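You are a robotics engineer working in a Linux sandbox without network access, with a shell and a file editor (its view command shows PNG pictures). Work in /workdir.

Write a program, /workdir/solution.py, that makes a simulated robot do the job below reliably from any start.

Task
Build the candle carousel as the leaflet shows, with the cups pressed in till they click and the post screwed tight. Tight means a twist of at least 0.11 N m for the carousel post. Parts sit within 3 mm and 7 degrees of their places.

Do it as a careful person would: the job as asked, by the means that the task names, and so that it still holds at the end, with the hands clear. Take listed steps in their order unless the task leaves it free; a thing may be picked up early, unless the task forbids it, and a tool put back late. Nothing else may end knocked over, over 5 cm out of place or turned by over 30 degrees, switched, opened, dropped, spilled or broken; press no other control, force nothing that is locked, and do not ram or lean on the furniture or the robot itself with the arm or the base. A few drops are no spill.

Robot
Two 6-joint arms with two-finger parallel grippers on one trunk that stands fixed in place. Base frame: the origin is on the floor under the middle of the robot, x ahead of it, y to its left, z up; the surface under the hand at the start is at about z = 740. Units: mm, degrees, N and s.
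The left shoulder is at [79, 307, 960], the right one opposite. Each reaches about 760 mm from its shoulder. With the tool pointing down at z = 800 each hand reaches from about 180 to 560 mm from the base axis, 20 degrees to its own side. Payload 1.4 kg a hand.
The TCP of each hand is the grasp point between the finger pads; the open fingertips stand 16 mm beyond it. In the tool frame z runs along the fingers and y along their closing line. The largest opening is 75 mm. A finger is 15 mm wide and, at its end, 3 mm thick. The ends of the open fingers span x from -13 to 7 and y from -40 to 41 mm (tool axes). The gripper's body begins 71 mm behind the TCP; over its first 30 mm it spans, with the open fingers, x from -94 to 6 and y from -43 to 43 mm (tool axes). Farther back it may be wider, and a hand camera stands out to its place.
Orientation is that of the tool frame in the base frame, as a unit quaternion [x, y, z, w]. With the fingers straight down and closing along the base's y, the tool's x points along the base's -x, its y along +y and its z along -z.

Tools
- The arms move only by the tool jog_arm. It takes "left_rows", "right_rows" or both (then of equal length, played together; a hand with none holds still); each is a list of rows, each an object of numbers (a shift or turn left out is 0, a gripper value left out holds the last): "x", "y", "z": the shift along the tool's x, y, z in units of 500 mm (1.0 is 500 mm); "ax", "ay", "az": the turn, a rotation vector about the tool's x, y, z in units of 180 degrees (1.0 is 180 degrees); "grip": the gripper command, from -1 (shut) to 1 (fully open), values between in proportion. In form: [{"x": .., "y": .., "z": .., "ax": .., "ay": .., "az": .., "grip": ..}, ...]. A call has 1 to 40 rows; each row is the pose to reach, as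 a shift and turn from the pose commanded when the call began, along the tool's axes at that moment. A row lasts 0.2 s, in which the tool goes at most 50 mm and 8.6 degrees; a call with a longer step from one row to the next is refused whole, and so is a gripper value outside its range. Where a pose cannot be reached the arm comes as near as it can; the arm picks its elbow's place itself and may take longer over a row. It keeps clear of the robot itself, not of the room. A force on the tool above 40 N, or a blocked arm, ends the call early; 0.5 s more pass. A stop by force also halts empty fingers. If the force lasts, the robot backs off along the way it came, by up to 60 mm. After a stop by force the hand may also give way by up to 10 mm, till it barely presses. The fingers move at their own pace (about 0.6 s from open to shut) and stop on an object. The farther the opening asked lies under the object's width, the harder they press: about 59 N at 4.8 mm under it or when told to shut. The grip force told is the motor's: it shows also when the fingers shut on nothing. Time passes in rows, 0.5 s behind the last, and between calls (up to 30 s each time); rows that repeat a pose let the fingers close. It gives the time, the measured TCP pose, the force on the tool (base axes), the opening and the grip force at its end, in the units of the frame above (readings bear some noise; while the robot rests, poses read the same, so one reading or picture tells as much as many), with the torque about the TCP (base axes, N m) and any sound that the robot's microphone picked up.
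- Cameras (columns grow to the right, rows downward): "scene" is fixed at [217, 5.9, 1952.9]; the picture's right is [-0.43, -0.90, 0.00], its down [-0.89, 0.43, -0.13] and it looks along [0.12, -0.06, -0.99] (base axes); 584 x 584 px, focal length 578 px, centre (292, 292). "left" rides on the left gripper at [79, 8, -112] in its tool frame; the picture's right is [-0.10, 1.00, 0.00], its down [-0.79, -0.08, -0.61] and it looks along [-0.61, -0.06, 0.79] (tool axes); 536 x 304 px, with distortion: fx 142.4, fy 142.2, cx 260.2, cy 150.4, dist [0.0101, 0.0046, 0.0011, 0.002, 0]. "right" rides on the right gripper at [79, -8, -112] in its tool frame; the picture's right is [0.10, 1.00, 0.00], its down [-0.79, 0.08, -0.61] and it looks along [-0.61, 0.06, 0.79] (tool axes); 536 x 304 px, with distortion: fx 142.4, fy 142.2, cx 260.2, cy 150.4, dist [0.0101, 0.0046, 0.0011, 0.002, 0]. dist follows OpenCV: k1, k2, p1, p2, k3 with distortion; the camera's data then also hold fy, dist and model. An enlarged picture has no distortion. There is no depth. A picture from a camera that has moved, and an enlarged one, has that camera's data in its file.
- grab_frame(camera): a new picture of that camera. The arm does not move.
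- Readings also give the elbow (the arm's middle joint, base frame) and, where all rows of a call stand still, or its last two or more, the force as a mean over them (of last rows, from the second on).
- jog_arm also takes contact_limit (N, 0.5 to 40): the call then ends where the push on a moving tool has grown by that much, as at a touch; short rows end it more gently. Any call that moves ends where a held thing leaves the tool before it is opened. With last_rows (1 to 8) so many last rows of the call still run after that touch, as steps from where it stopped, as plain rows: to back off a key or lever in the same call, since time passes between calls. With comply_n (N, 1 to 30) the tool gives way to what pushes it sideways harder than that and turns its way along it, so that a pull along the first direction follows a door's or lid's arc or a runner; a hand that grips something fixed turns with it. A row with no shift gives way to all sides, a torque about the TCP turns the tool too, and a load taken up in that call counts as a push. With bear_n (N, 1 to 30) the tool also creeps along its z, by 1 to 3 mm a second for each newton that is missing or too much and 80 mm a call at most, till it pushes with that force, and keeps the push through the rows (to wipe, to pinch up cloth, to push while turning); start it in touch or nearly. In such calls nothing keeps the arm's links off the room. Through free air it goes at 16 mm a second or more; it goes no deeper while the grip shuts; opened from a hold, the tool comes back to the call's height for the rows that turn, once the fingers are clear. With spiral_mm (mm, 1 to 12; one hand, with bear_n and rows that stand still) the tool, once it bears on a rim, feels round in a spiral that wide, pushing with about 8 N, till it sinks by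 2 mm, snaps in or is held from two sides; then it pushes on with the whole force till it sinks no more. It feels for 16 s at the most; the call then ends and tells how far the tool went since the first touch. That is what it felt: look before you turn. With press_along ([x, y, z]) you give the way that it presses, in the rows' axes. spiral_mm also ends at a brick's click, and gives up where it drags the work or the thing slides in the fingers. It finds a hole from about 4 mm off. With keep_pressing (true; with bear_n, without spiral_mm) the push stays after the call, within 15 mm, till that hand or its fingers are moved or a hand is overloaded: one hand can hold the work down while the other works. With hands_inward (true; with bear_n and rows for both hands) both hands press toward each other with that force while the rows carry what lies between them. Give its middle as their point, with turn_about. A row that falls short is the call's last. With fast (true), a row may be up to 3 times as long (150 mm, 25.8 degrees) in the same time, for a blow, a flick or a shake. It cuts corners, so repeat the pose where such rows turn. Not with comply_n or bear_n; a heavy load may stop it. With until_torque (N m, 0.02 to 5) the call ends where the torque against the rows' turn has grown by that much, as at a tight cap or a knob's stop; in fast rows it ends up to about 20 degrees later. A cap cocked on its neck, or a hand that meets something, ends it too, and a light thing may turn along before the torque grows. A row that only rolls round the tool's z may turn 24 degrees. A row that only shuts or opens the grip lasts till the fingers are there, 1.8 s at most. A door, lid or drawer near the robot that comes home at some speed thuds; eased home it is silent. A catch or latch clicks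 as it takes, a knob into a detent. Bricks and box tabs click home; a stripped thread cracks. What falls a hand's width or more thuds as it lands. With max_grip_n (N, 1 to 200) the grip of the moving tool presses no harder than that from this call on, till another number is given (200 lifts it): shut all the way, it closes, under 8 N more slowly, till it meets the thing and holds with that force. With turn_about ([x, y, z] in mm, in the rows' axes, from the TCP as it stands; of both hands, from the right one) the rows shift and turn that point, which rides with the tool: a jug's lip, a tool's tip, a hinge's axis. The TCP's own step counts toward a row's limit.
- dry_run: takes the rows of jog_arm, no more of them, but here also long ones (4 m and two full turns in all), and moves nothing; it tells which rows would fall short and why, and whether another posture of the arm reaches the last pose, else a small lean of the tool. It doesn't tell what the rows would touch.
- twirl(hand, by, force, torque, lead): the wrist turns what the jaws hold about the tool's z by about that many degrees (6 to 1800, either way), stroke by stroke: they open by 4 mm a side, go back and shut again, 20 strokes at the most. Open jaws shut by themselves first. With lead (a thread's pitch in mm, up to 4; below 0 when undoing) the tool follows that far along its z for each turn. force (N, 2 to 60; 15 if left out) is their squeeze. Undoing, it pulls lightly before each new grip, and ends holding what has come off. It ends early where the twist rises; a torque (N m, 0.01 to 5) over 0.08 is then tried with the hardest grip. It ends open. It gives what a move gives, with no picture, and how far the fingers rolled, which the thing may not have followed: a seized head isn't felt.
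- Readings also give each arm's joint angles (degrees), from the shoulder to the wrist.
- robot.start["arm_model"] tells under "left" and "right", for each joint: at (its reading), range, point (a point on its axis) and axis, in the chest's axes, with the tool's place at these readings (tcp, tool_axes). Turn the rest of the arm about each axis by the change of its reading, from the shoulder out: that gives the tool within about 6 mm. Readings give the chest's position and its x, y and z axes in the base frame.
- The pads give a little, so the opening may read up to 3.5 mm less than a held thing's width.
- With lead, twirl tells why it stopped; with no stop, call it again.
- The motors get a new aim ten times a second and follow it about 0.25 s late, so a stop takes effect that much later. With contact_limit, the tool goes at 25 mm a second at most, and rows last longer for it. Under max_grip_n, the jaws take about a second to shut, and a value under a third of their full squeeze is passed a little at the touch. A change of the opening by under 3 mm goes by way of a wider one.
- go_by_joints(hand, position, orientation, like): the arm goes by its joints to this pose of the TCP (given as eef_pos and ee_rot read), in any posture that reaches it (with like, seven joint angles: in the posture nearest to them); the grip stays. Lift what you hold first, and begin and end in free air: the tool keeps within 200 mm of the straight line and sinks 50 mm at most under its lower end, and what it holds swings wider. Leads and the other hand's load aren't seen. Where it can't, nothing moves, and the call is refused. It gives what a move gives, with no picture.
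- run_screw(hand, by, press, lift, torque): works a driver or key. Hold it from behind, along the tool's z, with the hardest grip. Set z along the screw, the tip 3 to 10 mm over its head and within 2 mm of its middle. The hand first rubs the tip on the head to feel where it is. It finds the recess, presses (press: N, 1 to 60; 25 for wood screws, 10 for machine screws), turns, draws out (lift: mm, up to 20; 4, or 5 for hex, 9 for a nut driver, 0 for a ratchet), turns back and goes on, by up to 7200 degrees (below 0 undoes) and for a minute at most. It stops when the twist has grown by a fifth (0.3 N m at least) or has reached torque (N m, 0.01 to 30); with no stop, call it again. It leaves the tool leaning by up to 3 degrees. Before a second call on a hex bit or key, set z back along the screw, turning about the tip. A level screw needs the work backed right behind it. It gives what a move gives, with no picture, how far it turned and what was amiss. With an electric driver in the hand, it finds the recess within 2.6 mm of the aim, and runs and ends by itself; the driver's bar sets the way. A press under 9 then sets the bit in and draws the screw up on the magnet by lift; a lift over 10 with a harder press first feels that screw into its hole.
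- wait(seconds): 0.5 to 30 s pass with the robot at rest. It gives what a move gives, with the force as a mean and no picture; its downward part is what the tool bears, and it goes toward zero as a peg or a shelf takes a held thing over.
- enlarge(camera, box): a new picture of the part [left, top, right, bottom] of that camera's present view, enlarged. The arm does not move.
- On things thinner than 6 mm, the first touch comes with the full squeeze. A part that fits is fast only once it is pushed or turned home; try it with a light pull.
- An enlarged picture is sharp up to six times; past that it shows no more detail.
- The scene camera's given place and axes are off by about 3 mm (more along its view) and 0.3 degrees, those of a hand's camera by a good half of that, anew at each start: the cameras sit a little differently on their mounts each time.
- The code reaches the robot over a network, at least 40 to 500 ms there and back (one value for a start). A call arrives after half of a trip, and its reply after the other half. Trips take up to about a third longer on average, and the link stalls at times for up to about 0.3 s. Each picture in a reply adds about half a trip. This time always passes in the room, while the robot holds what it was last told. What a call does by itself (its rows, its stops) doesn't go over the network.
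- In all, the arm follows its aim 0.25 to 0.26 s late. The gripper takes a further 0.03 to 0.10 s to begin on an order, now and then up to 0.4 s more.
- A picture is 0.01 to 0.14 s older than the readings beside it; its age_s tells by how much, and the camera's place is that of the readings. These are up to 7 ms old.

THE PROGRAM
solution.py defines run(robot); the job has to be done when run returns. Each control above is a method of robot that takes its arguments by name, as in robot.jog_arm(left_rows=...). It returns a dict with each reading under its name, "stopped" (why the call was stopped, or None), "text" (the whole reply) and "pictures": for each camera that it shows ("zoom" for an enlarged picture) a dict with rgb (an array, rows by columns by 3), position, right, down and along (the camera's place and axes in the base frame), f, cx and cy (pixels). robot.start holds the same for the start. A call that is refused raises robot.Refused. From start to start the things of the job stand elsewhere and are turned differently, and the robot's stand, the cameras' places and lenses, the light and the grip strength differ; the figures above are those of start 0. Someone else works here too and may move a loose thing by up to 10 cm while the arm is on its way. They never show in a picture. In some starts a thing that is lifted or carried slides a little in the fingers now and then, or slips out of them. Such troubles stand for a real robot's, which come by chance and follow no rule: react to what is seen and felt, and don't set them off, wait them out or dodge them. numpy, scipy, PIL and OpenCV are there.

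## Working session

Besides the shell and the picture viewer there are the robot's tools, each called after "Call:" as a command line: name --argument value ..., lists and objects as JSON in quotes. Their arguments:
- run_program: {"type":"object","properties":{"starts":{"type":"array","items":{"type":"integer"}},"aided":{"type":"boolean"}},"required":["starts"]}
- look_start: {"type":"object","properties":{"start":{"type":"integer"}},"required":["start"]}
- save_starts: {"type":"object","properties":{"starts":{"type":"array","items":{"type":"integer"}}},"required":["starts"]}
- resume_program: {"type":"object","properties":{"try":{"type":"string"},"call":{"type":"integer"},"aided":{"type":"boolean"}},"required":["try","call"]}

Start 0 reads:
time: 0.0
left_eef_pos: [298.0, 404.2, 960.8]
left_ee_rot: [-0.001, 1.0, 0.01, -0.003]
left_contact_force: [-0.2, 0.3, 0.5]
left_torque: [0.04, -0.03, 0.0]
left_grip_width: 75.0
left_grasp_force: 0.0
left_joint angles: [-19.7, 6.4, 0.0, 102.3, 71.2, 91.1, -19.6]
left_elbow: [106.0, 317.1, 1221.9]
right_eef_pos: [360.6, -300.9, 962.6]
right_ee_rot: [-0.004, 1.0, 0.003, 0.003]
right_contact_force: [0.4, -0.1, -0.3]
right_torque: [0.03, 0.01, -0.02]
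right_grip_width: 75.0
right_grasp_force: 0.0
right_joint angles: [-0.2, 15.7, 0.0, 90.6, 73.5, 89.7, -0.6]
right_elbow: [151.2, -300.0, 1214.0]
chest position: [0.1, -0.2, 959.9]
chest axes: [[1.0, -0.0002, 0.0], [0.0002, 1.0, 0.0], [0.0, 0.0, 1.0]]
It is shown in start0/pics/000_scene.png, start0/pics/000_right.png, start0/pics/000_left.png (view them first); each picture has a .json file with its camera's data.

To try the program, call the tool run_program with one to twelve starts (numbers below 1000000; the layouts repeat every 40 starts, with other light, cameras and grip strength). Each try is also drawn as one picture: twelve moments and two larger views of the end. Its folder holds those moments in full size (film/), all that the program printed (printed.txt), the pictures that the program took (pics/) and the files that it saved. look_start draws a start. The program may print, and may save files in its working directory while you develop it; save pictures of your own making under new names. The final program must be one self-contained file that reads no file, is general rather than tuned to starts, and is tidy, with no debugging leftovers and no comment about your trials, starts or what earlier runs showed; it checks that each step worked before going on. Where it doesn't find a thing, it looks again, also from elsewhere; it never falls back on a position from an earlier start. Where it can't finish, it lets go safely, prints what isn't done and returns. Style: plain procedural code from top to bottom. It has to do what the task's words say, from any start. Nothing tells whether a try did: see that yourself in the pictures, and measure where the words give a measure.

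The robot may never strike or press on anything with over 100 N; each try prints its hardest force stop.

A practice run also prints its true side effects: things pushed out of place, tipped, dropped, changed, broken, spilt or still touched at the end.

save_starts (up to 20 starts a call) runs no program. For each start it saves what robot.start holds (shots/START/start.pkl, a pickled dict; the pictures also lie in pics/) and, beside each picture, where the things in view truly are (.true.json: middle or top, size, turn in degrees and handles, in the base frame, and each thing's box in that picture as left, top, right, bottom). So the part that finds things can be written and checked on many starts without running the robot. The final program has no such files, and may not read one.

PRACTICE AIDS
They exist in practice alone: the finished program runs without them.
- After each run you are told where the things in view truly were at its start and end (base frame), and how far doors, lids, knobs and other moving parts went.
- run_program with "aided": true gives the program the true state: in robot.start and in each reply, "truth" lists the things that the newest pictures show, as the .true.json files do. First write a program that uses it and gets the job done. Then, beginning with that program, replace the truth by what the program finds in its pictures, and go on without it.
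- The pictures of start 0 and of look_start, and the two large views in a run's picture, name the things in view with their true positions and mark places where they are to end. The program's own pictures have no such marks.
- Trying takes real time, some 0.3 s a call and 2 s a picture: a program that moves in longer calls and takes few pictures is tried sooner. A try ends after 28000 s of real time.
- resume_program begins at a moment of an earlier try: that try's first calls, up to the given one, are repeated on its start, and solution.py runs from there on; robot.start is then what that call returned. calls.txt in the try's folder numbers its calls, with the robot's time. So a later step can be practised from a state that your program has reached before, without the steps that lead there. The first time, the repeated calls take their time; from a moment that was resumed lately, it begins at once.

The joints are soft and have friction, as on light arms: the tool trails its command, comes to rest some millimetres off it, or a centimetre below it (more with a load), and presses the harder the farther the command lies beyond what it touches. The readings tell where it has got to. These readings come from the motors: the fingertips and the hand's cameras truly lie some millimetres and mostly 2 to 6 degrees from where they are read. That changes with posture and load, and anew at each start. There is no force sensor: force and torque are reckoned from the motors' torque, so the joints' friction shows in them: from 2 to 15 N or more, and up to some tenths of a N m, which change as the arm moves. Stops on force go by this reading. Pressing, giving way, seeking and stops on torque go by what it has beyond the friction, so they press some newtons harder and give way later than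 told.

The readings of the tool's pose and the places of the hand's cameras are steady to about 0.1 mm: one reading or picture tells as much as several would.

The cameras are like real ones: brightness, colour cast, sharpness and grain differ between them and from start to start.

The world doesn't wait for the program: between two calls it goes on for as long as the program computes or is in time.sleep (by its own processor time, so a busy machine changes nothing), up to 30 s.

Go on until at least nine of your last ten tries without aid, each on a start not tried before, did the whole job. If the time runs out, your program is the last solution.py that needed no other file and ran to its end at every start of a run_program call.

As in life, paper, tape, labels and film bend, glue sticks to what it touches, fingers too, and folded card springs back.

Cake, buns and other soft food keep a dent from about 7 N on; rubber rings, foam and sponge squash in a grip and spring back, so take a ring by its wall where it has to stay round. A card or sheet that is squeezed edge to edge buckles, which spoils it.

```bash
cd /workdir; ls -laR . | head -50; cat start0/pics/*.json; nproc; free -g; python3 -c "import numpy, scipy, cv2, PIL; print(numpy.__version__, scipy.__version__, cv2.__version__, PIL.__version__)"; python3 --version
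```

```text
.:
total 16
drwxr-xr-x  4 agent agent 4096 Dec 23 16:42 .
drwxr-xr-x 22 root  root  4096 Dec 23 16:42 ..
drwxr-xr-x  2 agent agent 4096 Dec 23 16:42 pics
drwxr-xr-x  3 agent agent 4096 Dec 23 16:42 start0

./pics:
total 8
drwxr-xr-x 2 agent agent 4096 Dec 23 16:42 .
drwxr-xr-x 4 agent agent 4096 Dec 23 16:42 ..

./start0:
total 12
drwxr-xr-x 3 agent agent 4096 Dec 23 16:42 .
drwxr-xr-x 4 agent agent 4096 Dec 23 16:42 ..
drwxr-xr-x 2 agent agent 4096 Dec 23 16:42 pics

./start0/pics:
total 1024
drwxr-xr-x 2 agent agent   4096 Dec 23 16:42 .
drwxr-xr-x 3 agent agent   4096 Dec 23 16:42 ..
-rw-r--r-- 1 agent agent    270 Jan  1  1970 000_left.json
-rw-r--r-- 1 agent agent 260482 Jan  1  1970 000_left.png
-rw-r--r-- 1 agent agent    273 Jan  1  1970 000_right.json
-rw-r--r-- 1 agent agent 236243 Jan  1  1970 000_right.png
-rw-r--r-- 1 agent agent    193 Jan  1  1970 000_scene.json
-rw-r--r-- 1 agent agent 528276 Jan  1  1970 000_scene.png
{"position": [219.5, 410.8, 1074.0], "right": [0.097, 0.9951, 0.018], "down": [0.7901, -0.088, 0.6066], "along": [0.6053, -0.0446, -0.7948], "f": 142.4, "cx": 260.2, "cy": 150.4, "fy": 142.2, "dist": [0.0101, 0.0046, 0.0011, 0.002, 0], "model": "radial", "age_s": 0.082}{"position": [282.1, -310.2, 1074.7], "right": [-0.1038, 0.9946, 0.0048], "down": [0.7832, 0.0787, 0.6168], "along": [0.6131, 0.0678, -0.7871], "f": 142.4, "cx": 260.2, "cy": 150.4, "fy": 142.2, "dist": [0.0101, 0.0046, 0.0011, 0.002, 0], "model": "radial", "age_s": 0.083}{"position": [217.0, 5.9, 1952.9], "right": [-0.4334, -0.9012, 0.0], "down": [-0.8931, 0.4295, -0.1336], "along": [0.1204, -0.0579, -0.991], "f": 578.2, "cx": 292.0, "cy": 292.0, "age_s": 0.07}2
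               total        used        free      shared  buff/cache   available
Mem:               3           0           3           0           0           3
Swap:              0           0           0
2.3.5 1.16.1 4.12.0 12.3.0
Python 3.13.15
```

View /workdir/start0/pics/000_scene.png

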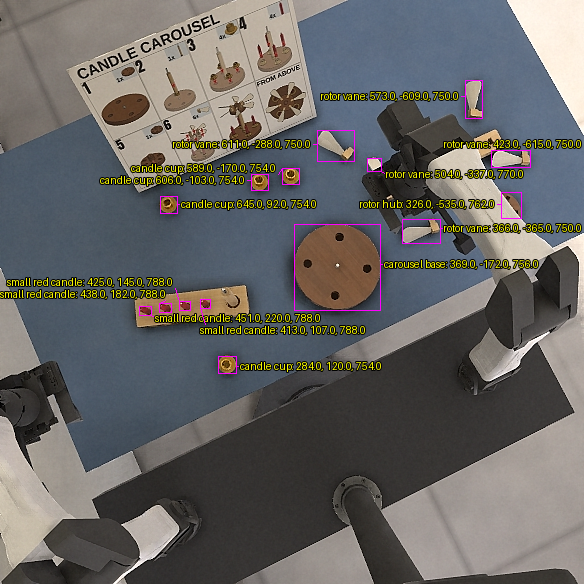

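View /workdir/start0/pics/000_right.png

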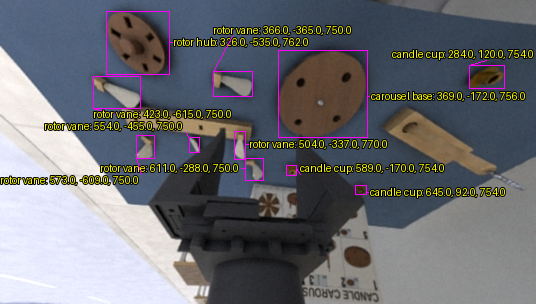

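View /workdir/start0/pics/000_left.png

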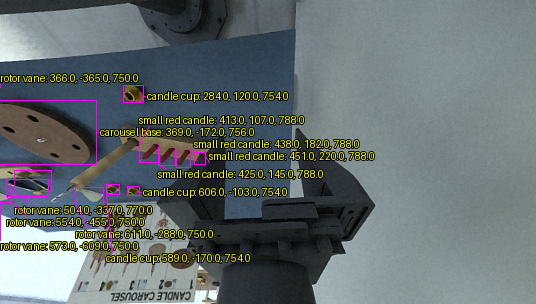

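Call:
save_starts --starts '[0,1,2,3,4,5,6,7,8,9,10,11,12,13,14,15,16,17,18,19]'

```text
shots/0: start.pkl, pics/000_scene.true.json, pics/000_right.true.json, pics/000_left.true.json
shots/1: start.pkl, pics/000_scene.true.json, pics/000_right.true.json, pics/000_left.true.json
shots/2: start.pkl, pics/000_scene.true.json, pics/000_right.true.json, pics/000_left.true.json
shots/3: start.pkl, pics/000_scene.true.json, pics/000_right.true.json, pics/000_left.true.json
shots/4: start.pkl, pics/000_scene.true.json, pics/000_right.true.json, pics/000_left.true.json
shots/5: start.pkl, pics/000_scene.true.json, pics/000_right.true.json, pics/000_left.true.json
shots/6: start.pkl, pics/000_scene.true.json, pics/000_right.true.json, pics/000_left.true.json
shots/7: start.pkl, pics/000_scene.true.json, pics/000_right.true.json, pics/000_left.true.json
shots/8: start.pkl, pics/000_scene.true.json, pics/000_right.true.json, pics/000_left.true.json
shots/9: start.pkl, pics/000_scene.true.json, pics/000_right.true.json, pics/000_left.true.json
shots/10: start.pkl, pics/000_scene.true.json, pics/000_right.true.json, pics/000_left.true.json
shots/11: start.pkl, pics/000_scene.true.json, pics/000_right.true.json, pics/000_left.true.json
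shots/12: start.pkl, pics/000_scene.true.json, pics/000_right.true.json, pics/000_left.true.json
shots/13: start.pkl, pics/000_scene.true.json, pics/000_right.true.json, pics/000_left.true.json
shots/14: start.pkl, pics/000_scene.true.json, pics/000_right.true.json, pics/000_left.true.json
shots/15: start.pkl, pics/000_scene.true.json, pics/000_right.true.json, pics/000_left.true.json
shots/16: start.pkl, pics/000_scene.true.json, pics/000_right.true.json, pics/000_left.true.json
shots/17: start.pkl, pics/000_scene.true.json, pics/000_right.true.json, pics/000_left.true.json
shots/18: start.pkl, pics/000_scene.true.json, pics/000_right.true.json, pics/000_left.true.json
shots/19: start.pkl, pics/000_scene.true.json, pics/000_right.true.json, pics/000_left.true.json
```

```bash
cd /workdir; cat > solution.py <<'EOF'
import numpy as np
from PIL import Image
def run(robot):
    print({k:v for k,v in robot.start.items() if k!='pictures'})
    print([m for m in dir(robot)])
    for i,box in enumerate([[60,0,320,200],[70,50,170,150],[140,20,240,120],[215,0,315,100],[100,110,200,210],[160,80,260,180],[230,60,330,160],[280,210,390,320],[130,260,260,390],[300,110,400,210]]):
        r=robot.enlarge(camera='scene',box=box)
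        print(r['text'])
        print({k:v for k,v in r['pictures']['zoom'].items() if k!='rgb'}, r['pictures']['zoom']['rgb'].shape)
EOF
```

```text
(no output)
```

Call:
run_program --starts '[0]' --aided true

```text
start 0: the program ran to its end; ended at 5 s after 10 calls; force stops 0; side effects: none; picture: runs/002_start0/film.png
truly, at the start (base frame, mm): carousel base middle [369.0, -172.0, 756.0], turned 15.0 degrees; small red candle middle [451.0, 220.0, 788.0], turned -109.0 degrees; small red candle middle [438.0, 182.0, 788.0], turned -109.0 degrees; small red candle middle [425.0, 145.0, 788.0], turned -109.0 degrees; small red candle middle [413.0, 107.0, 788.0], turned -109.0 degrees; rotor hub middle [326.0, -535.0, 762.0], turned -116.0 degrees; rotor vane middle [504.0, -337.0, 770.0], turned 0.0 degrees; rotor vane middle [423.0, -615.0, 750.0], turned 62.0 degrees; rotor vane middle [554.0, -455.0, 750.0], turned -167.0 degrees; rotor vane middle [611.0, -288.0, 750.0], turned 26.0 degrees; rotor vane middle [366.0, -365.0, 750.0], turned 78.0 degrees; rotor vane middle [573.0, -609.0, 750.0], turned -29.0 degrees; candle cup middle [284.0, 120.0, 754.0], turned -8.0 degrees; candle cup middle [606.0, -103.0, 754.0], turned -114.0 degrees; candle cup middle [645.0, 92.0, 754.0], turned 111.0 degrees; candle cup middle [589.0, -170.0, 754.0], turned 166.0 degrees
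truly, at the end (base frame, mm): carousel base middle [369.0, -172.0, 756.0], turned 15.0 degrees; small red candle middle [451.0, 220.0, 788.0], turned -109.0 degrees; small red candle middle [438.0, 182.0, 788.0], turned -109.0 degrees; small red candle middle [425.0, 145.0, 788.0], turned -109.0 degrees; small red candle middle [413.0, 107.0, 788.0], turned -109.0 degrees; rotor hub middle [326.0, -535.0, 762.0], turned -116.0 degrees; rotor vane middle [504.0, -337.0, 770.0], turned 0.0 degrees; rotor vane middle [423.0, -615.0, 750.0], turned 62.0 degrees; rotor vane middle [554.0, -455.0, 750.0], turned -167.0 degrees; rotor vane middle [611.0, -288.0, 750.0], turned 26.0 degrees; rotor vane middle [366.0, -365.0, 750.0], turned 78.0 degrees; rotor vane middle [573.0, -609.0, 750.0], turned -29.0 degrees; candle cup middle [284.0, 120.0, 754.0], turned -8.0 degrees; candle cup middle [606.0, -103.0, 754.0], turned -114.0 degrees; candle cup middle [645.0, 92.0, 754.0], turned 111.0 degrees; candle cup middle [589.0, -170.0, 754.0], turned 166.0 degrees
.4295, -0.1336]), 'along': array([ 0.1204, -0.0579, -0.991 ]), 'f': 3377.0, 'cx': 1296.5, 'cy': 1413.3, 'age_s': 0.071} (584, 584, 3)
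5.84 times; it has an f, cx and cy of its own
{'position': array([ 217. ,    5.9, 1952.9]), 'right': array([-0.4334, -0.9012,  0.    ]), 'down': array([-0.8931,  0.4295, -0.1336]), 'along': array([ 0.1204, -0.0579, -0.991 ]), 'f': 3377.0, 'cx': 887.7, 'cy': 1588.5, 'age_s': 0.084} (584, 584, 3)
5.84 times; it has an f, cx and cy of its own
{'position': array([ 217. ,    5.9, 1952.9]), 'right': array([-0.4334, -0.9012,  0.    ]), 'down': array([-0.8931,  0.4295, -0.1336]), 'along': array([ 0.1204, -0.0579, -0.991 ]), 'f': 3377.0, 'cx': 449.7, 'cy': 1705.3, 'age_s': 0.085} (584, 584, 3)
5.84 times; it has an f, cx and cy of its own
{'position': array([ 217. ,    5.9, 1952.9]), 'right': array([-0.4334, -0.9012,  0.    ]), 'down': array([-0.8931,  0.4295, -0.1336]), 'along': array([ 0.1204, -0.0579, -0.991 ]), 'f': 3377.0, 'cx': 1121.3, 'cy': 1062.9, 'age_s': 0.085} (584, 584, 3)
5.84 times; it has an f, cx and cy of its own
{'position': array([ 217. ,    5.9, 1952.9]), 'right': array([-0.4334, -0.9012,  0.    ]), 'down': array([-0.8931,  0.4295, -0.1336]), 'along': array([ 0.1204, -0.0579, -0.991 ]), 'f': 3377.0, 'cx': 770.9, 'cy': 1238.1, 'age_s': 0.082} (584, 584, 3)
5.84 times; it has an f, cx and cy of its own
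{'position': array([ 217. ,    5.9, 1952.9]), 'right': array([-0.4334, -0.9012,  0.    ]), 'down': array([-0.8931,  0.4295, -0.1336]), 'along': array([ 0.1204, -0.0579, -0.991 ]), 'f': 3377.0, 'cx': 362.1, 'cy': 1354.9, 'age_s': 0.079} (584, 584, 3)
5.31 times; it has an f, cx and cy of its own
{'position': array([ 217. ,    5.9, 1952.9]), 'right': array([-0.4334, -0.9012,  0.    ]), 'down': array([-0.8931,  0.4295, -0.1336]), 'along': array([ 0.1204, -0.0579, -0.991 ]), 'f': 3070.0, 'cx': 63.7, 'cy': 435.3, 'age_s': 0.073} (584, 584, 3)
4.49 times; it has an f, cx and cy of its own
{'position': array([ 217. ,    5.9, 1952.9]), 'right': array([-0.4334, -0.9012,  0.    ]), 'down': array([-0.8931,  0.4295, -0.1336]), 'along': array([ 0.1204, -0.0579, -0.991 ]), 'f': 2597.7, 'cx': 727.8, 'cy': 143.8, 'age_s': 0.097} (584, 584, 3)
5.84 times; it has an f, cx and cy of its own
{'position': array([ 217. ,    5.9, 1952.9]), 'right': array([-0.4334, -0.9012,  0.    ]), 'down': array([-0.8931,  0.4295, -0.1336]), 'along': array([ 0.1204, -0.0579, -0.991 ]), 'f': 3377.0, 'cx': -46.7, 'cy': 1062.9, 'age_s': 0.077} (584, 584, 3)
```

```bash
cd /workdir; ls -R runs/002_start0; head -c 7000 runs/002_start0/printed.txt; cat runs/002_start0/calls.txt; cat shots/0/pics/000_scene.true.json
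```

```text
runs/002_start0:
calls.txt
film
film.png
pics
printed.txt
solution.py

runs/002_start0/film:
00_0s.png
01_0s.png
02_0s.png
03_0s.png
04_0s.png
05_0s.png
06_5s.png
07_5s.png
08_5s.png
09_5s.png
10_5s.png
11_5s.png

runs/002_start0/pics:
000_left.json
000_left.png
000_right.json
000_right.png
000_scene.json
000_scene.png
001_zoom.json
001_zoom.png
002_zoom.json
002_zoom.png
003_zoom.json
003_zoom.png
004_zoom.json
004_zoom.png
005_zoom.json
005_zoom.png
006_zoom.json
006_zoom.png
007_zoom.json
007_zoom.png
008_zoom.json
008_zoom.png
009_zoom.json
009_zoom.png
010_zoom.json
010_zoom.png
{'stopped': None, 'text': 'time: 0.0\nleft_eef_pos: [298.0, 404.2, 960.8]\nleft_ee_rot: [-0.001, 1.0, 0.01, -0.003]\nleft_contact_force: [-0.2, 0.3, 0.5]\nleft_torque: [0.04, -0.03, 0.0]\nleft_grip_width: 75.0\nleft_grasp_force: 0.0\nleft_joint angles: [-19.7, 6.4, 0.0, 102.3, 71.2, 91.1, -19.6]\nleft_elbow: [106.0, 317.1, 1221.9]\nright_eef_pos: [360.6, -300.9, 962.6]\nright_ee_rot: [-0.004, 1.0, 0.003, 0.003]\nright_contact_force: [0.4, -0.1, -0.3]\nright_torque: [0.03, 0.01, -0.02]\nright_grip_width: 75.0\nright_grasp_force: 0.0\nright_joint angles: [-0.2, 15.7, 0.0, 90.6, 73.5, 89.7, -0.6]\nright_elbow: [151.2, -300.0, 1214.0]\nchest position: [0.1, -0.2, 959.9]\nchest axes: [[1.0, -0.0002, 0.0], [0.0002, 1.0, 0.0], [0.0, 0.0, 1.0]]', 'time': 0.0, 'left_eef_pos': [298.0, 404.2, 960.8], 'left_ee_rot': [-0.001, 1.0, 0.01, -0.003], 'left_contact_force': [-0.2, 0.3, 0.5], 'left_torque': [0.04, -0.03, 0.0], 'left_grip_width': 75.0, 'left_grasp_force': 0.0, 'left_joint angles': [-19.7, 6.4, 0.0, 102.3, 71.2, 91.1, -19.6], 'left_elbow': [106.0, 317.1, 1221.9], 'right_eef_pos': [360.6, -300.9, 962.6], 'right_ee_rot': [-0.004, 1.0, 0.003, 0.003], 'right_contact_force': [0.4, -0.1, -0.3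], 'right_torque': [0.03, 0.01, -0.02], 'right_grip_width': 75.0, 'right_grasp_force': 0.0, 'right_joint angles': [-0.2, 15.7, 0.0, 90.6, 73.5, 89.7, -0.6], 'right_elbow': [151.2, -300.0, 1214.0], 'chest position': [0.1, -0.2, 959.9], 'chest axes': [[1.0, -0.0002, 0.0], [0.0002, 1.0, 0.0], [0.0, 0.0, 1.0]], 'truth': [{'name': 'carousel base', 'centre': [369.0, -172.0, 756.0], 'size': [180.0, 180.0, 33.0], 'yaw': 15.0, 'tilt': 0, 'foot_top_z': [740.0, 773.0]}, {'name': 'small red candle', 'centre': [451.0, 220.0, 788.0], 'size': [13.0, 13.0, 81.0], 'yaw': -109.0, 'tilt': 0, 'foot_top_z': [748.0, 829.0]}, {'name': 'small red candle', 'centre': [438.0, 182.0, 788.0], 'size': [13.0, 13.0, 81.0], 'yaw': -109.0, 'tilt': 0, 'foot_top_z': [748.0, 829.0]}, {'name': 'small red candle', 'centre': [425.0, 145.0, 788.0], 'size': [13.0, 13.0, 81.0], 'yaw': -109.0, 'tilt': 0, 'foot_top_z': [748.0, 829.0]}, {'name': 'small red candle', 'centre': [413.0, 107.0, 788.0], 'size': [13.0, 13.0, 81.0], 'yaw': -109.0, 'tilt': 0, 'foot_top_z': [748.0, 829.0]}, {'name': 'rotor hub', 'centre': [326.0, -535.0, 762.0], 'size': [88.0, 88.0, 44.0], 'yaw': -116.0, 'tilt': 0, 'foot_top_z': [740.0, 784.0]}, {'name': 'rotor vane', 'centre': [504.0, -337.0, 770.0], 'size': [80.0, 32.0, 35.0], 'yaw': 0.0, 'tilt': 3, 'foot_top_z': [751.0, 789.0]}, {'name': 'rotor vane', 'centre': [423.0, -615.0, 750.0], 'size': [80.0, 32.0, 35.0], 'yaw': 62.0, 'tilt': 76, 'foot_top_z': [728.0, 772.0]}, {'name': 'rotor vane', 'centre': [554.0, -455.0, 750.0], 'size': [80.0, 32.0, 35.0], 'yaw': -167.0, 'tilt': 76, 'foot_top_z': [728.0, 772.0]}, {'name': 'rotor vane', 'centre': [611.0, -288.0, 750.0], 'size': [80.0, 32.0, 35.0], 'yaw': 26.0, 'tilt': 76, 'foot_top_z': [728.0, 772.0]}, {'name': 'rotor vane', 'centre': [366.0, -365.0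, 750.0], 'size': [80.0, 32.0, 35.0], 'yaw': 78.0, 'tilt': 76, 'foot_top_z': [728.0, 772.0]}, {'name': 'rotor vane', 'centre': [573.0, -609.0, 750.0], 'size': [80.0, 32.0, 35.0], 'yaw': -29.0, 'tilt': 76, 'foot_top_z': [728.0, 772.0]}, {'name': 'candle cup', 'centre': [284.0, 120.0, 754.0], 'size': [36.0, 36.0, 28.0], 'yaw': -8.0, 'tilt': 0, 'foot_top_z': [740.0, 768.0]}, {'name': 'candle cup', 'centre': [606.0, -103.0, 754.0], 'size': [36.0, 36.0, 28.0], 'yaw': -114.0, 'tilt': 0, 'foot_top_z': [740.0, 768.0]}, {'name': 'candle cup', 'centre': [645.0, 92.0, 754.0], 'size': [36.0, 36.0, 28.0], 'yaw': 111.0, 'tilt': 0, 'foot_top_z': [740.0, 768.0]}, {'name': 'candle cup', 'centre': [589.0, -170.0, 754.0], 'size': [36.0, 36.0, 28.0], 'yaw': 166.0, 'tilt': 0, 'foot_top_z': [740.0, 768.0]}], 'arm_model': {'left': {'at': [-19.69, 6.37, 0.0, 102.33, 71.24, 91.11, -19.6], 'range': [[-148.0, 173.0], [-88.0, 118.0], [0.0, 0.0], [2.0, 175.0], [-88.0, 88.0], [2.0, 178.0], [-118.0, 118.0]], 'point': [[60.0, 300.0, -40.9], [78.8, 306.7, 0.0], [78.8, 306.7, 0.0], [106.4, 316.6, 262.4], [343.0, 401.2, 240.6], [380.3, 414.6, 166.7], [342.9, 401.9, 131.4]], 'axis': [[0.0, 0.0, -1.0], [-0.3369, 0.9415, 0.0], [0.0, 0.0, 0.0], [-0.3369, 0.9415, 0.0], [-0.3369, 0.9415, 0.0], [0.9415, 0.3369, 0.001], [0.0056, -0.0185, 0.9998]], 'slides': [False, False, False, False, False, False, False], 'tcp': [298.2, 404.3, 0.6], 'tool_axes': [[-1.0, -0.0016, 0.0055], [-0.0015, 0.9998, 0.0185], [-0.0056, 0.0185, -0.9998]]}, 'right': {'at': [-0.21, 15.69, 0.0, 90.56, 73.46, 89.67, -0.62], 'range': [[-148.0, 173.0], [-88.0, 118.0], [0.0, 0.0], [2.0, 175.0], [-88.0, 88.0], [2.0, 178.0], [-118.0, 118.0]], 'point': [[60.0, -300.0, -40.9], [80.0, -300.0, 0.0], [80.0, -300.0, 0.0], [151.4, -300.3, 254.2], [403.4, -301.2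, 243.2], [443.3, -301.4, 169.4], [403.9, -301.1, 133.9]], 'axis': [[0.0, 0.0, 1.0], [0.0037, 1.0, 0.0], [0.0, 0.0, 0.0], [0.0037, 1.0, 0.0], [0.0037, 1.0, 0.0], [-1.0, 0.0037, -0.0051], [0.0051, 0.0057, -1.0]], 'slides': [False, False, False, False, False, False, False], 'tcp': [360.6, -300.6, 2.7], 'tool_axes': [[-1.0, -0.0072, -0.0051], [-0.0072, 1.0, 0.0057], [0.0051, 0.0057, -1.0]]}}}
['Refused', '__class__', '__delattr__', '__dict__', '__dir__', '__doc__', '__eq__', '__firstlineno__', '__format__', '__ge__', '__getattr__', '__getattribute__', '__getstate__', '__gt__', '__hash__', '__init__', '__init_subclass__', '__le__', '__lt__', '__module__', '__ne__', '__new__', '__reduce__', '__reduce_ex__', '__repr__', '__setattr__', '__sizeof__', '__static_attributes__', '__str__', '__subclasshook__', '__weakref__', '_answer', '_n', 'start']
2.25 times; it has an f, cx and cy of its own
{'position': array([ 217. ,    5.9, 1952.9]), 'right': array([-0.4334, -0.9012,  0.    ]), 'down': array([-0.8931,  0.4295, -0.1336]), 'along': array([ 0.1204, -0.0579, -0.991 ]), 'f': 1298.8, 'cx': 521.1, 'cy': 655.9, 'age_s': 0.084} (584, 584, 3)
5.84 times; it has an f, cx and cy of its own
{'position': array([ 217. ,    5.9, 1952.9]), 'right': array([-0.4334, -0.9012,  0.    ]), 'down': array([-0.8931,  0.4295, -0.1336]), 'along': array([ 0.1204, -0.0579, -0.991 ]), 'f': 3377.0, 'cx': 1296.5, 'cy': 1413.3, 'age_s': 0.071} (584, 584, 3)
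5.84 times; it has an f, cx and cy of its own
{'position': array([ 217. ,    5.9, 1952.9]), 'right': array([-0.4334, -0.9012,  0.    ]), 'down': array([-0.8931,  0.4295, -0.1336]), 'along': array([ 0.1204, -0.0579, -0.991 ]), 'f': 3377.0, 'cx': 887.7, 'cy': 1588.5, 'age_s': 0.084} (584, 584, 3)
5.84 times; it has an f, cx and cy of its own
{'position': array([ 217. ,    5.9, 1952.9]), 'right': array([-0.4334, -0.9012,  0.    ]), 'down': array([-0.8931,  0.4295, -0.1336]), 'along': array([ 0.1204, -0.0579, -0.991 ]), 'f': 3377.0, 'cx': 449.7, 'cy': 1705.3, 'age_s': 0.085} (584, 584, 3)
5.84 times; it has an f, cx and cy of its own
{'position': array([ 217. ,    5.9, 1952.9]), 'right': array([-0.4334, -0.9012,  0.    ]), 'down': array([-0.891 0.2 s enlarge
2 0.6 s enlarge
3 1.1 s enlarge
4 1.6 s enlarge
5 2.1 s enlarge
6 2.5 s enlarge
7 2.9 s enlarge
8 3.4 s enlarge
9 3.9 s enlarge
10 4.4 s enlarge
{"time_s": 0.0, "things": [{"name": "carousel base", "centre": [369.0, -172.0, 756.0], "size": [180.0, 180.0, 33.0], "yaw": 15.0, "tilt": 0, "foot_top_z": [740.0, 773.0], "box": [294, 224, 380, 310]}, {"name": "small red candle", "centre": [451.0, 220.0, 788.0], "size": [13.0, 13.0, 81.0], "yaw": -109.0, "tilt": 0, "foot_top_z": [748.0, 829.0], "box": [139, 306, 151, 315]}, {"name": "small red candle", "centre": [438.0, 182.0, 788.0], "size": [13.0, 13.0, 81.0], "yaw": -109.0, "tilt": 0, "foot_top_z": [748.0, 829.0], "box": [159, 303, 171, 312]}, {"name": "small red candle", "centre": [425.0, 145.0, 788.0], "size": [13.0, 13.0, 81.0], "yaw": -109.0, "tilt": 0, "foot_top_z": [748.0, 829.0], "box": [179, 301, 190, 310]}, {"name": "small red candle", "centre": [413.0, 107.0, 788.0], "size": [13.0, 13.0, 81.0], "yaw": -109.0, "tilt": 0, "foot_top_z": [748.0, 829.0], "box": [200, 299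, 210, 308]}, {"name": "rotor hub", "centre": [326.0, -535.0, 762.0], "size": [88.0, 88.0, 44.0], "yaw": -116.0, "tilt": 0, "foot_top_z": [740.0, 784.0], "box": [501, 192, 521, 218]}, {"name": "rotor vane", "centre": [504.0, -337.0, 770.0], "size": [80.0, 32.0, 35.0], "yaw": 0.0, "tilt": 3, "foot_top_z": [751.0, 789.0], "box": [367, 158, 381, 171]}, {"name": "rotor vane", "centre": [423.0, -615.0, 750.0], "size": [80.0, 32.0, 35.0], "yaw": 62.0, "tilt": 76, "foot_top_z": [728.0, 772.0], "box": [491, 150, 530, 167]}, {"name": "rotor vane", "centre": [554.0, -455.0, 750.0], "size": [80.0, 32.0, 35.0], "yaw": -167.0, "tilt": 76, "foot_top_z": [728.0, 772.0]}, {"name": "rotor vane", "centre": [611.0, -288.0, 750.0], "size": [80.0, 32.0, 35.0], "yaw": 26.0, "tilt": 76, "foot_top_z": [728.0, 772.0], "box": [317, 130, 354, 161]}, {"name": "rotor vane", "centre": [366.0, -365.0, 750.0], "size": [80.0, 32.0, 35.0], "yaw": 78.0, "tilt": 76, "foot_top_z": [728.0, 772.0], "box": [402, 219, 440, 243]}, {"name": "rotor vane", "centre": [573.0, -609.0, 750.0], "size": [80.0, 32.0, 35.0], "yaw": -29.0, "tilt": 76, "foot_top_z": [728.0, 772.0], "box": [465, 80, 482, 118]}, {"name": "candle cup", "centre": [284.0, 120.0, 754.0], "size": [36.0, 36.0, 28.0], "yaw": -8.0, "tilt": 0, "foot_top_z": [740.0, 768.0], "box": [218, 356, 236, 373]}, {"name": "candle cup", "centre": [606.0, -103.0, 754.0], "size": [36.0, 36.0, 28.0], "yaw": -114.0, "tilt": 0, "foot_top_z": [740.0, 768.0], "box": [251, 174, 268, 190]}, {"name": "candle cup", "centre": [645.0, 92.0, 754.0], "size": [36.0, 36.0, 28.0], "yaw": 111.0, "tilt": 0, "foot_top_z": [740.0, 768.0], "box": [160, 196, 177, 213]}, {"name": "candle cup", "centre": [589.0, -170.0, 754.0], "size": [36.0, 36.0, 28.0], "yaw": 166.0, "tilt": 0, "foot_top_z":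 [740.0, 768.0], "box": [282, 168, 299, 184]}]}
```

View /workdir/runs/002_start0/film.png

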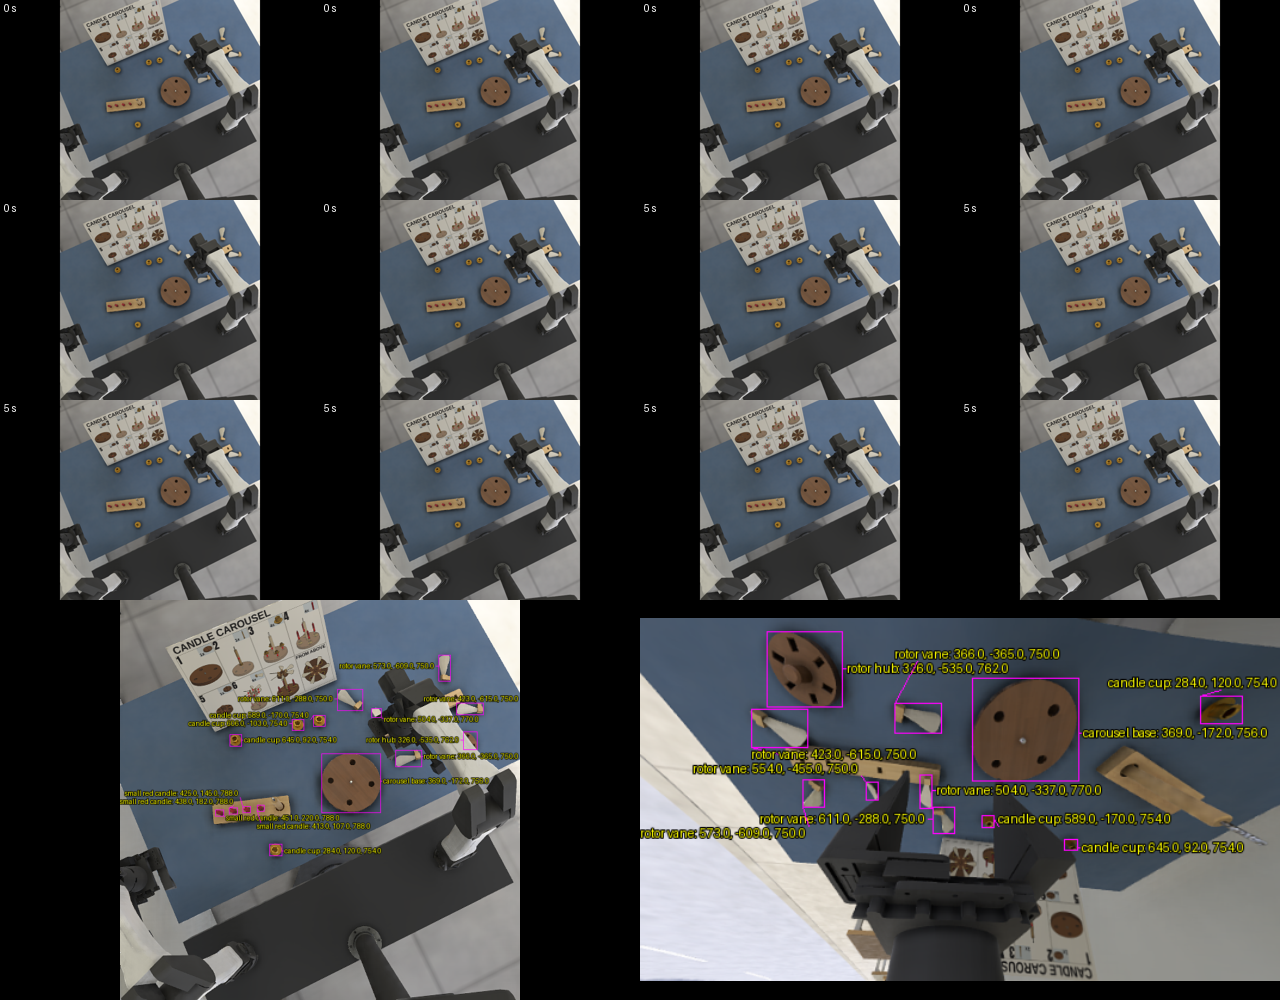

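```bash
cd /workdir; mkdir -p v; cat > mont.py <<'EOF'
import sys
from PIL import Image, ImageDraw
def mont(files,out,cols=3,scale=1.0,label=True):
    ims=[Image.open(f).convert('RGB') if isinstance(f,str) else f for f in files]
    ims=[i.resize((int(i.width*scale),int(i.height*scale)),Image.LANCZOS) for i in ims]
    w=max(i.width for i in ims);h=max(i.height for i in ims)
    rows=(len(ims)+cols-1)//cols
    M=Image.new('RGB',(w*cols,h*rows))
    d=ImageDraw.Draw(M)
    for k,i in enumerate(ims):
        M.paste(i,((k%cols)*w,(k//cols)*h))
        if label and isinstance(files[k],str): d.text(((k%cols)*w+3,(k//cols)*h+3),'/'.join(files[k].split('/')[-3:]),fill=(255,255,0))
    M.save(out)
if __name__=='__main__':
    mont(sys.argv[4:],sys.argv[1],int(sys.argv[2]),float(sys.argv[3]))
EOF
python3 mont.py v/a.png 3 1 runs/002_start0/pics/00[2-7]_zoom.png; python3 mont.py v/b.png 2 1 runs/002_start0/pics/00[189]_zoom.png runs/002_start0/pics/010_zoom.png
```

```text
(no output)
```

View /workdir/v/a.png

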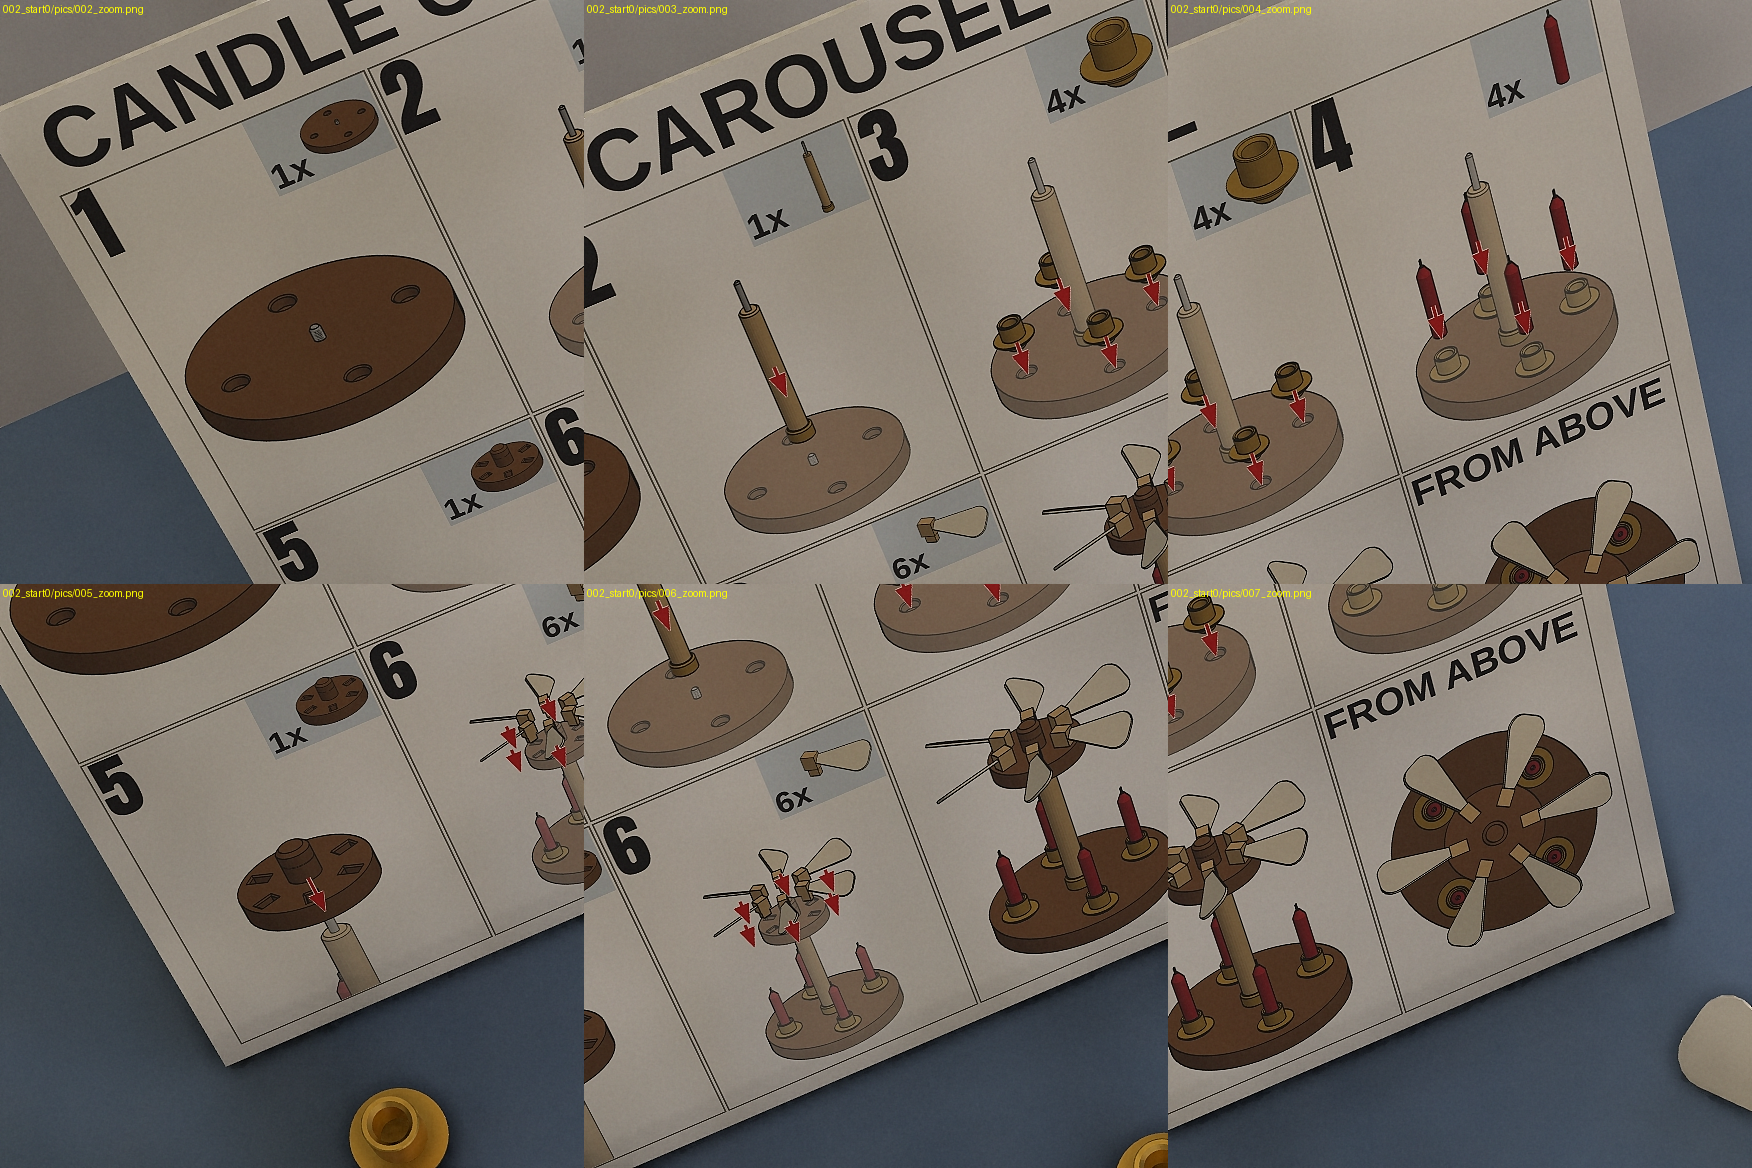

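View /workdir/v/b.png

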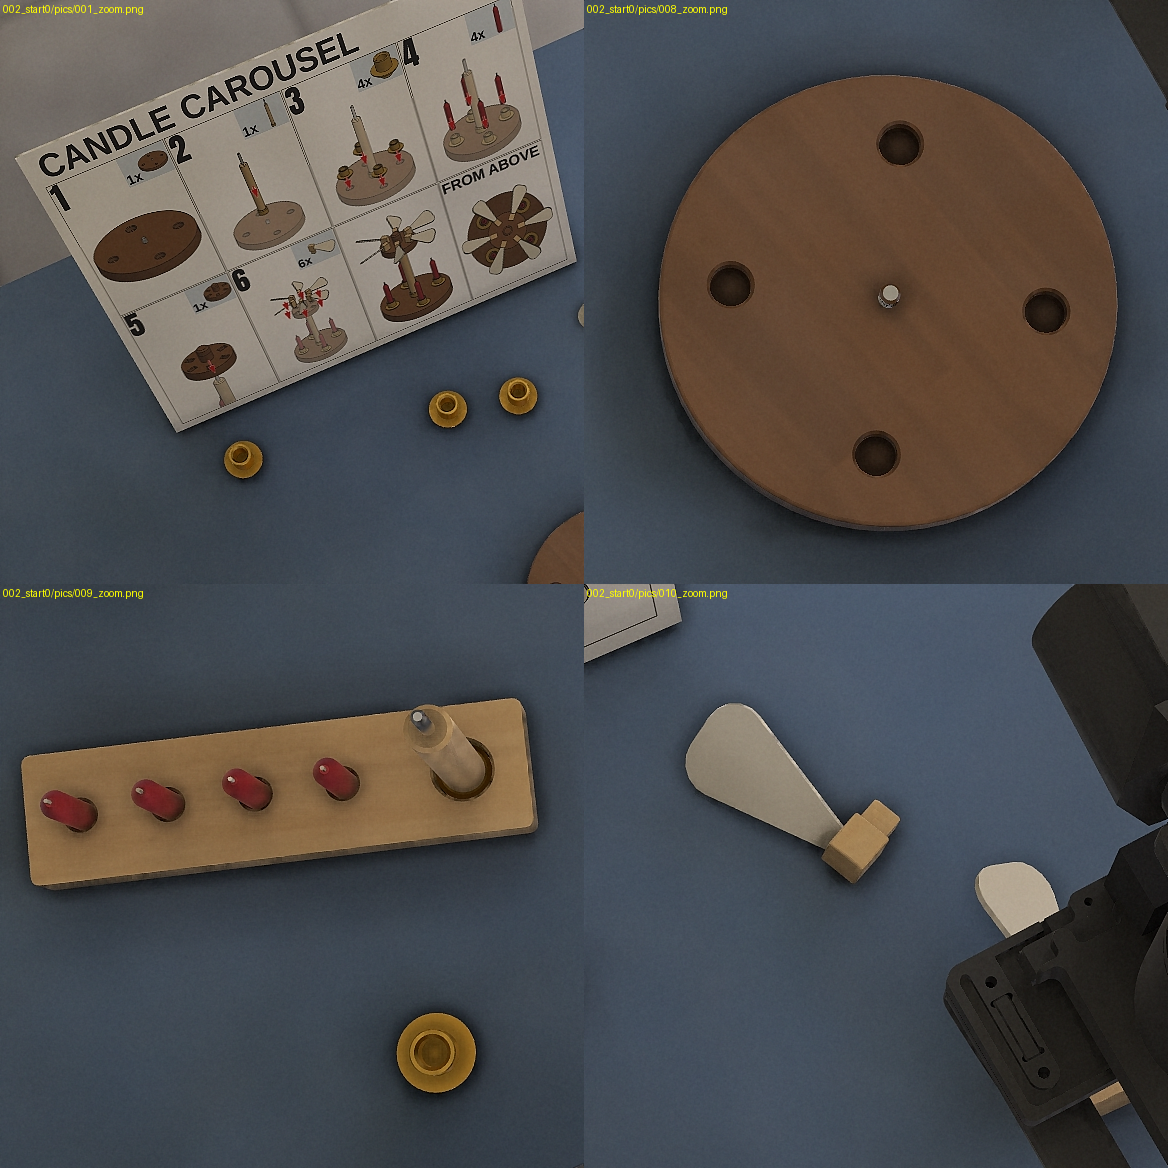

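```bash
cd /workdir; python3 mont.py v/a.png 3 1 shots/{1,2,3,4,5,6,7,8,9}/pics/000_scene.png; cat > tr.py <<'EOF'
import json,sys
for s in sys.argv[1:]:
    T={}
    for c in ['scene','left','right']:
        for t in json.load(open(f'shots/{s}/pics/000_{c}.true.json'))['things']:
            T[(t['name'],tuple(t['centre']))]=t
    print('start',s, json.load(open(f'shots/{s}/pics/000_scene.json'))['position'])
    by={}
    for k,t in T.items(): by.setdefault(t['name'],[]).append(t)
    for n,l in by.items():
        print('  ',n,l[0]['size'],' '.join('(%d,%d,%d y%d t%d)'%(*t['centre'],t['yaw'],t['tilt']) for t in l))
EOF
python3 tr.py 1 2 3 4 5 6 7 8 9
```

```text
start 1 [-37.5, 332.2, 1707.1]
   carousel base [180.0, 180.0, 33.0] (519,-109,756 y-90 t0)
   small red candle [13.0, 13.0, 81.0] (529,286,788 y-86 t0) (532,246,788 y-86 t0) (534,206,788 y-86 t0) (537,166,788 y-86 t0)
   rotor hub [88.0, 88.0, 44.0] (355,-152,762 y81 t0)
   rotor vane [80.0, 32.0, 35.0] (587,-273,750 y140 t76) (629,-374,750 y122 t76) (564,-581,750 y-125 t76) (460,-531,750 y75 t76) (444,-402,750 y164 t76) (366,-468,750 y179 t76)
   candle cup [36.0, 36.0, 28.0] (412,120,754 y161 t0) (545,40,754 y89 t0) (660,207,754 y-144 t0) (661,53,754 y-143 t0)
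start 2 [118.8, -67.6, 2206.3]
   carousel base [180.0, 180.0, 33.0] (533,-10,756 y138 t0)
   small red candle [13.0, 13.0, 81.0] (570,358,788 y-88 t0) (571,318,788 y-88 t0) (573,278,788 y-88 t0) (574,238,788 y-88 t0)
   rotor hub [88.0, 88.0, 44.0] (382,-216,762 y-94 t0)
   rotor vane [80.0, 32.0, 35.0] (612,-206,750 y78 t76) (590,-409,750 y87 t76) (362,-114,750 y-98 t76) (572,-328,770 y6 t3) (427,-419,750 y139 t76) (468,-305,750 y76 t76)
   candle cup [36.0, 36.0, 28.0] (370,196,754 y149 t0) (336,302,754 y-107 t0) (483,331,754 y146 t0) (342,407,754 y-126 t0)
start 3 [141.1, -869.6, 1407.7]
   carousel base [180.0, 180.0, 33.0] (496,-19,756 y11 t0)
   small red candle [13.0, 13.0, 81.0] (538,381,788 y-68 t0) (553,344,788 y-68 t0) (568,306,788 y-68 t0) (583,269,788 y-68 t0)
   rotor hub [88.0, 88.0, 44.0] (356,-396,762 y51 t0)
   rotor vane [80.0, 32.0, 35.0] (591,-444,750 y-128 t76) (298,-12,750 y153 t76) (584,-343,750 y-176 t76) (322,-94,750 y60 t76) (315,-188,750 y-3 t76) (530,-198,750 y106 t76)
   candle cup [36.0, 36.0, 28.0] (439,164,754 y-5 t0) (431,322,754 y-162 t0) (317,260,754 y-91 t0) (401,428,754 y31 t0)
start 4 [19.1, 81.2, 1891.9]
   carousel base [180.0, 180.0, 33.0] (407,-97,756 y-149 t0)
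   small red candle [13.0, 13.0, 81.0] (443,262,788 y-102 t0) (435,223,788 y-102 t0) (427,184,788 y-102 t0) (419,145,788 y-102 t0)
   rotor hub [88.0, 88.0, 44.0] (258,-343,762 y-159 t0)
   rotor vane [80.0, 32.0, 35.0] (290,-470,750 y-137 t76) (203,-10,750 y106 t76) (479,-313,750 y160 t76) (377,-630,750 y-94 t76) (481,-424,750 y77 t76) (404,-541,770 y-3 t3)
   candle cup [36.0, 36.0, 28.0] (275,188,754 y147 t0) (523,263,754 y-32 t0) (432,396,754 y-126 t0) (242,-214,754 y119 t0)
start 5 [94.1, 446.6, 1718.8]
   carousel base [180.0, 180.0, 33.0] (475,-22,756 y97 t0)
   small red candle [13.0, 13.0, 81.0] (554,312,788 y-105 t0) (544,273,788 y-105 t0) (533,234,788 y-105 t0) (523,196,788 y-105 t0)
   rotor hub [88.0, 88.0, 44.0] (432,-245,762 y88 t0)
   rotor vane [80.0, 32.0, 35.0] (428,-368,750 y-57 t76) (658,-44,750 y-53 t76) (619,-243,750 y-127 t76) (552,-375,770 y0 t3) (435,-451,750 y141 t76) (586,-526,750 y-111 t76)
   candle cup [36.0, 36.0, 28.0] (630,309,754 y133 t0) (423,365,754 y5 t0) (590,386,754 y32 t0) (333,98,754 y-122 t0)
start 6 [20.0, -833.9, 1637.3]
   carousel base [180.0, 180.0, 33.0] (405,-140,756 y-51 t0)
   small red candle [13.0, 13.0, 81.0] (554,213,788 y-91 t0) (553,173,788 y-91 t0) (552,133,788 y-91 t0) (551,93,788 y-91 t0)
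   rotor hub [88.0, 88.0, 44.0] (336,-355,762 y-89 t0)
   rotor vane [80.0, 32.0, 35.0] (453,-325,770 y0 t3) (522,-398,750 y40 t76) (525,-487,750 y144 t76) (343,-580,750 y122 t76) (274,-462,750 y-9 t76) (500,-629,750 y-3 t76)
   candle cup [36.0, 36.0, 28.0] (253,279,754 y117 t0) (443,266,754 y-100 t0) (382,289,754 y-165 t0) (240,42,754 y-89 t0)
start 7 [214.3, 6.3, 1946.4]
   carousel base [180.0, 180.0, 33.0] (522,-61,756 y0 t0)
   small red candle [13.0, 13.0, 81.0] (493,254,788 y-94 t0) (490,214,788 y-94 t0) (488,174,788 y-94 t0) (485,134,788 y-94 t0)
   rotor hub [88.0, 88.0, 44.0] (332,-371,762 y-73 t0)
   rotor vane [80.0, 32.0, 35.0] (632,-253,750 y118 t76) (522,-256,750 y-103 t76) (533,-613,750 y-40 t76) (415,-522,750 y170 t76) (633,-445,750 y-40 t76) (633,-553,750 y43 t76)
   candle cup [36.0, 36.0, 28.0] (324,244,754 y45 t0) (409,154,754 y168 t0) (372,-234,754 y-2 t0) (580,288,754 y132 t0)
start 8 [-63.7, -786.2, 1235.3]
   carousel base [180.0, 180.0, 33.0] (448,-1,756 y-89 t0)
   small red candle [13.0, 13.0, 81.0] (488,333,788 y-92 t0) (486,293,788 y-92 t0) (484,253,788 y-92 t0) (482,213,788 y-92 t0)
   rotor hub [88.0, 88.0, 44.0] (269,-196,762 y163 t0)
   rotor vane [80.0, 32.0, 35.0] (352,-408,750 y-64 t76) (440,-196,763 y-160 t35) (563,-145,750 y-43 t76) (539,-334,750 y-127 t76) (551,-410,750 y-4 t76) (280,-77,750 y67 t76)
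   candle cup [36.0, 36.0, 28.0] (388,279,754 y-83 t0) (376,140,754 y111 t0) (429,482,754 y28 t0) (576,258,754 y88 t0)
start 9 [-150.8, 338.1, 1705.4]
   carousel base [180.0, 180.0, 33.0] (411,-81,756 y-111 t0)
   small red candle [13.0, 13.0, 81.0] (423,278,788 y-99 t0) (417,238,788 y-99 t0) (411,198,788 y-99 t0) (405,159,788 y-99 t0)
   rotor hub [88.0, 88.0, 44.0] (233,-299,762 y-100 t0)
   rotor vane [80.0, 32.0, 35.0] (371,-232,750 y-23 t76) (295,-431,750 y-104 t76) (528,-480,750 y12 t76) (362,-496,750 y101 t76) (518,-589,750 y-154 t76) (552,-259,750 y74 t76)
   candle cup [36.0, 36.0, 28.0] (590,232,754 y93 t0) (500,151,754 y97 t0) (220,-135,754 y-94 t0) (508,79,754 y145 t0)
```

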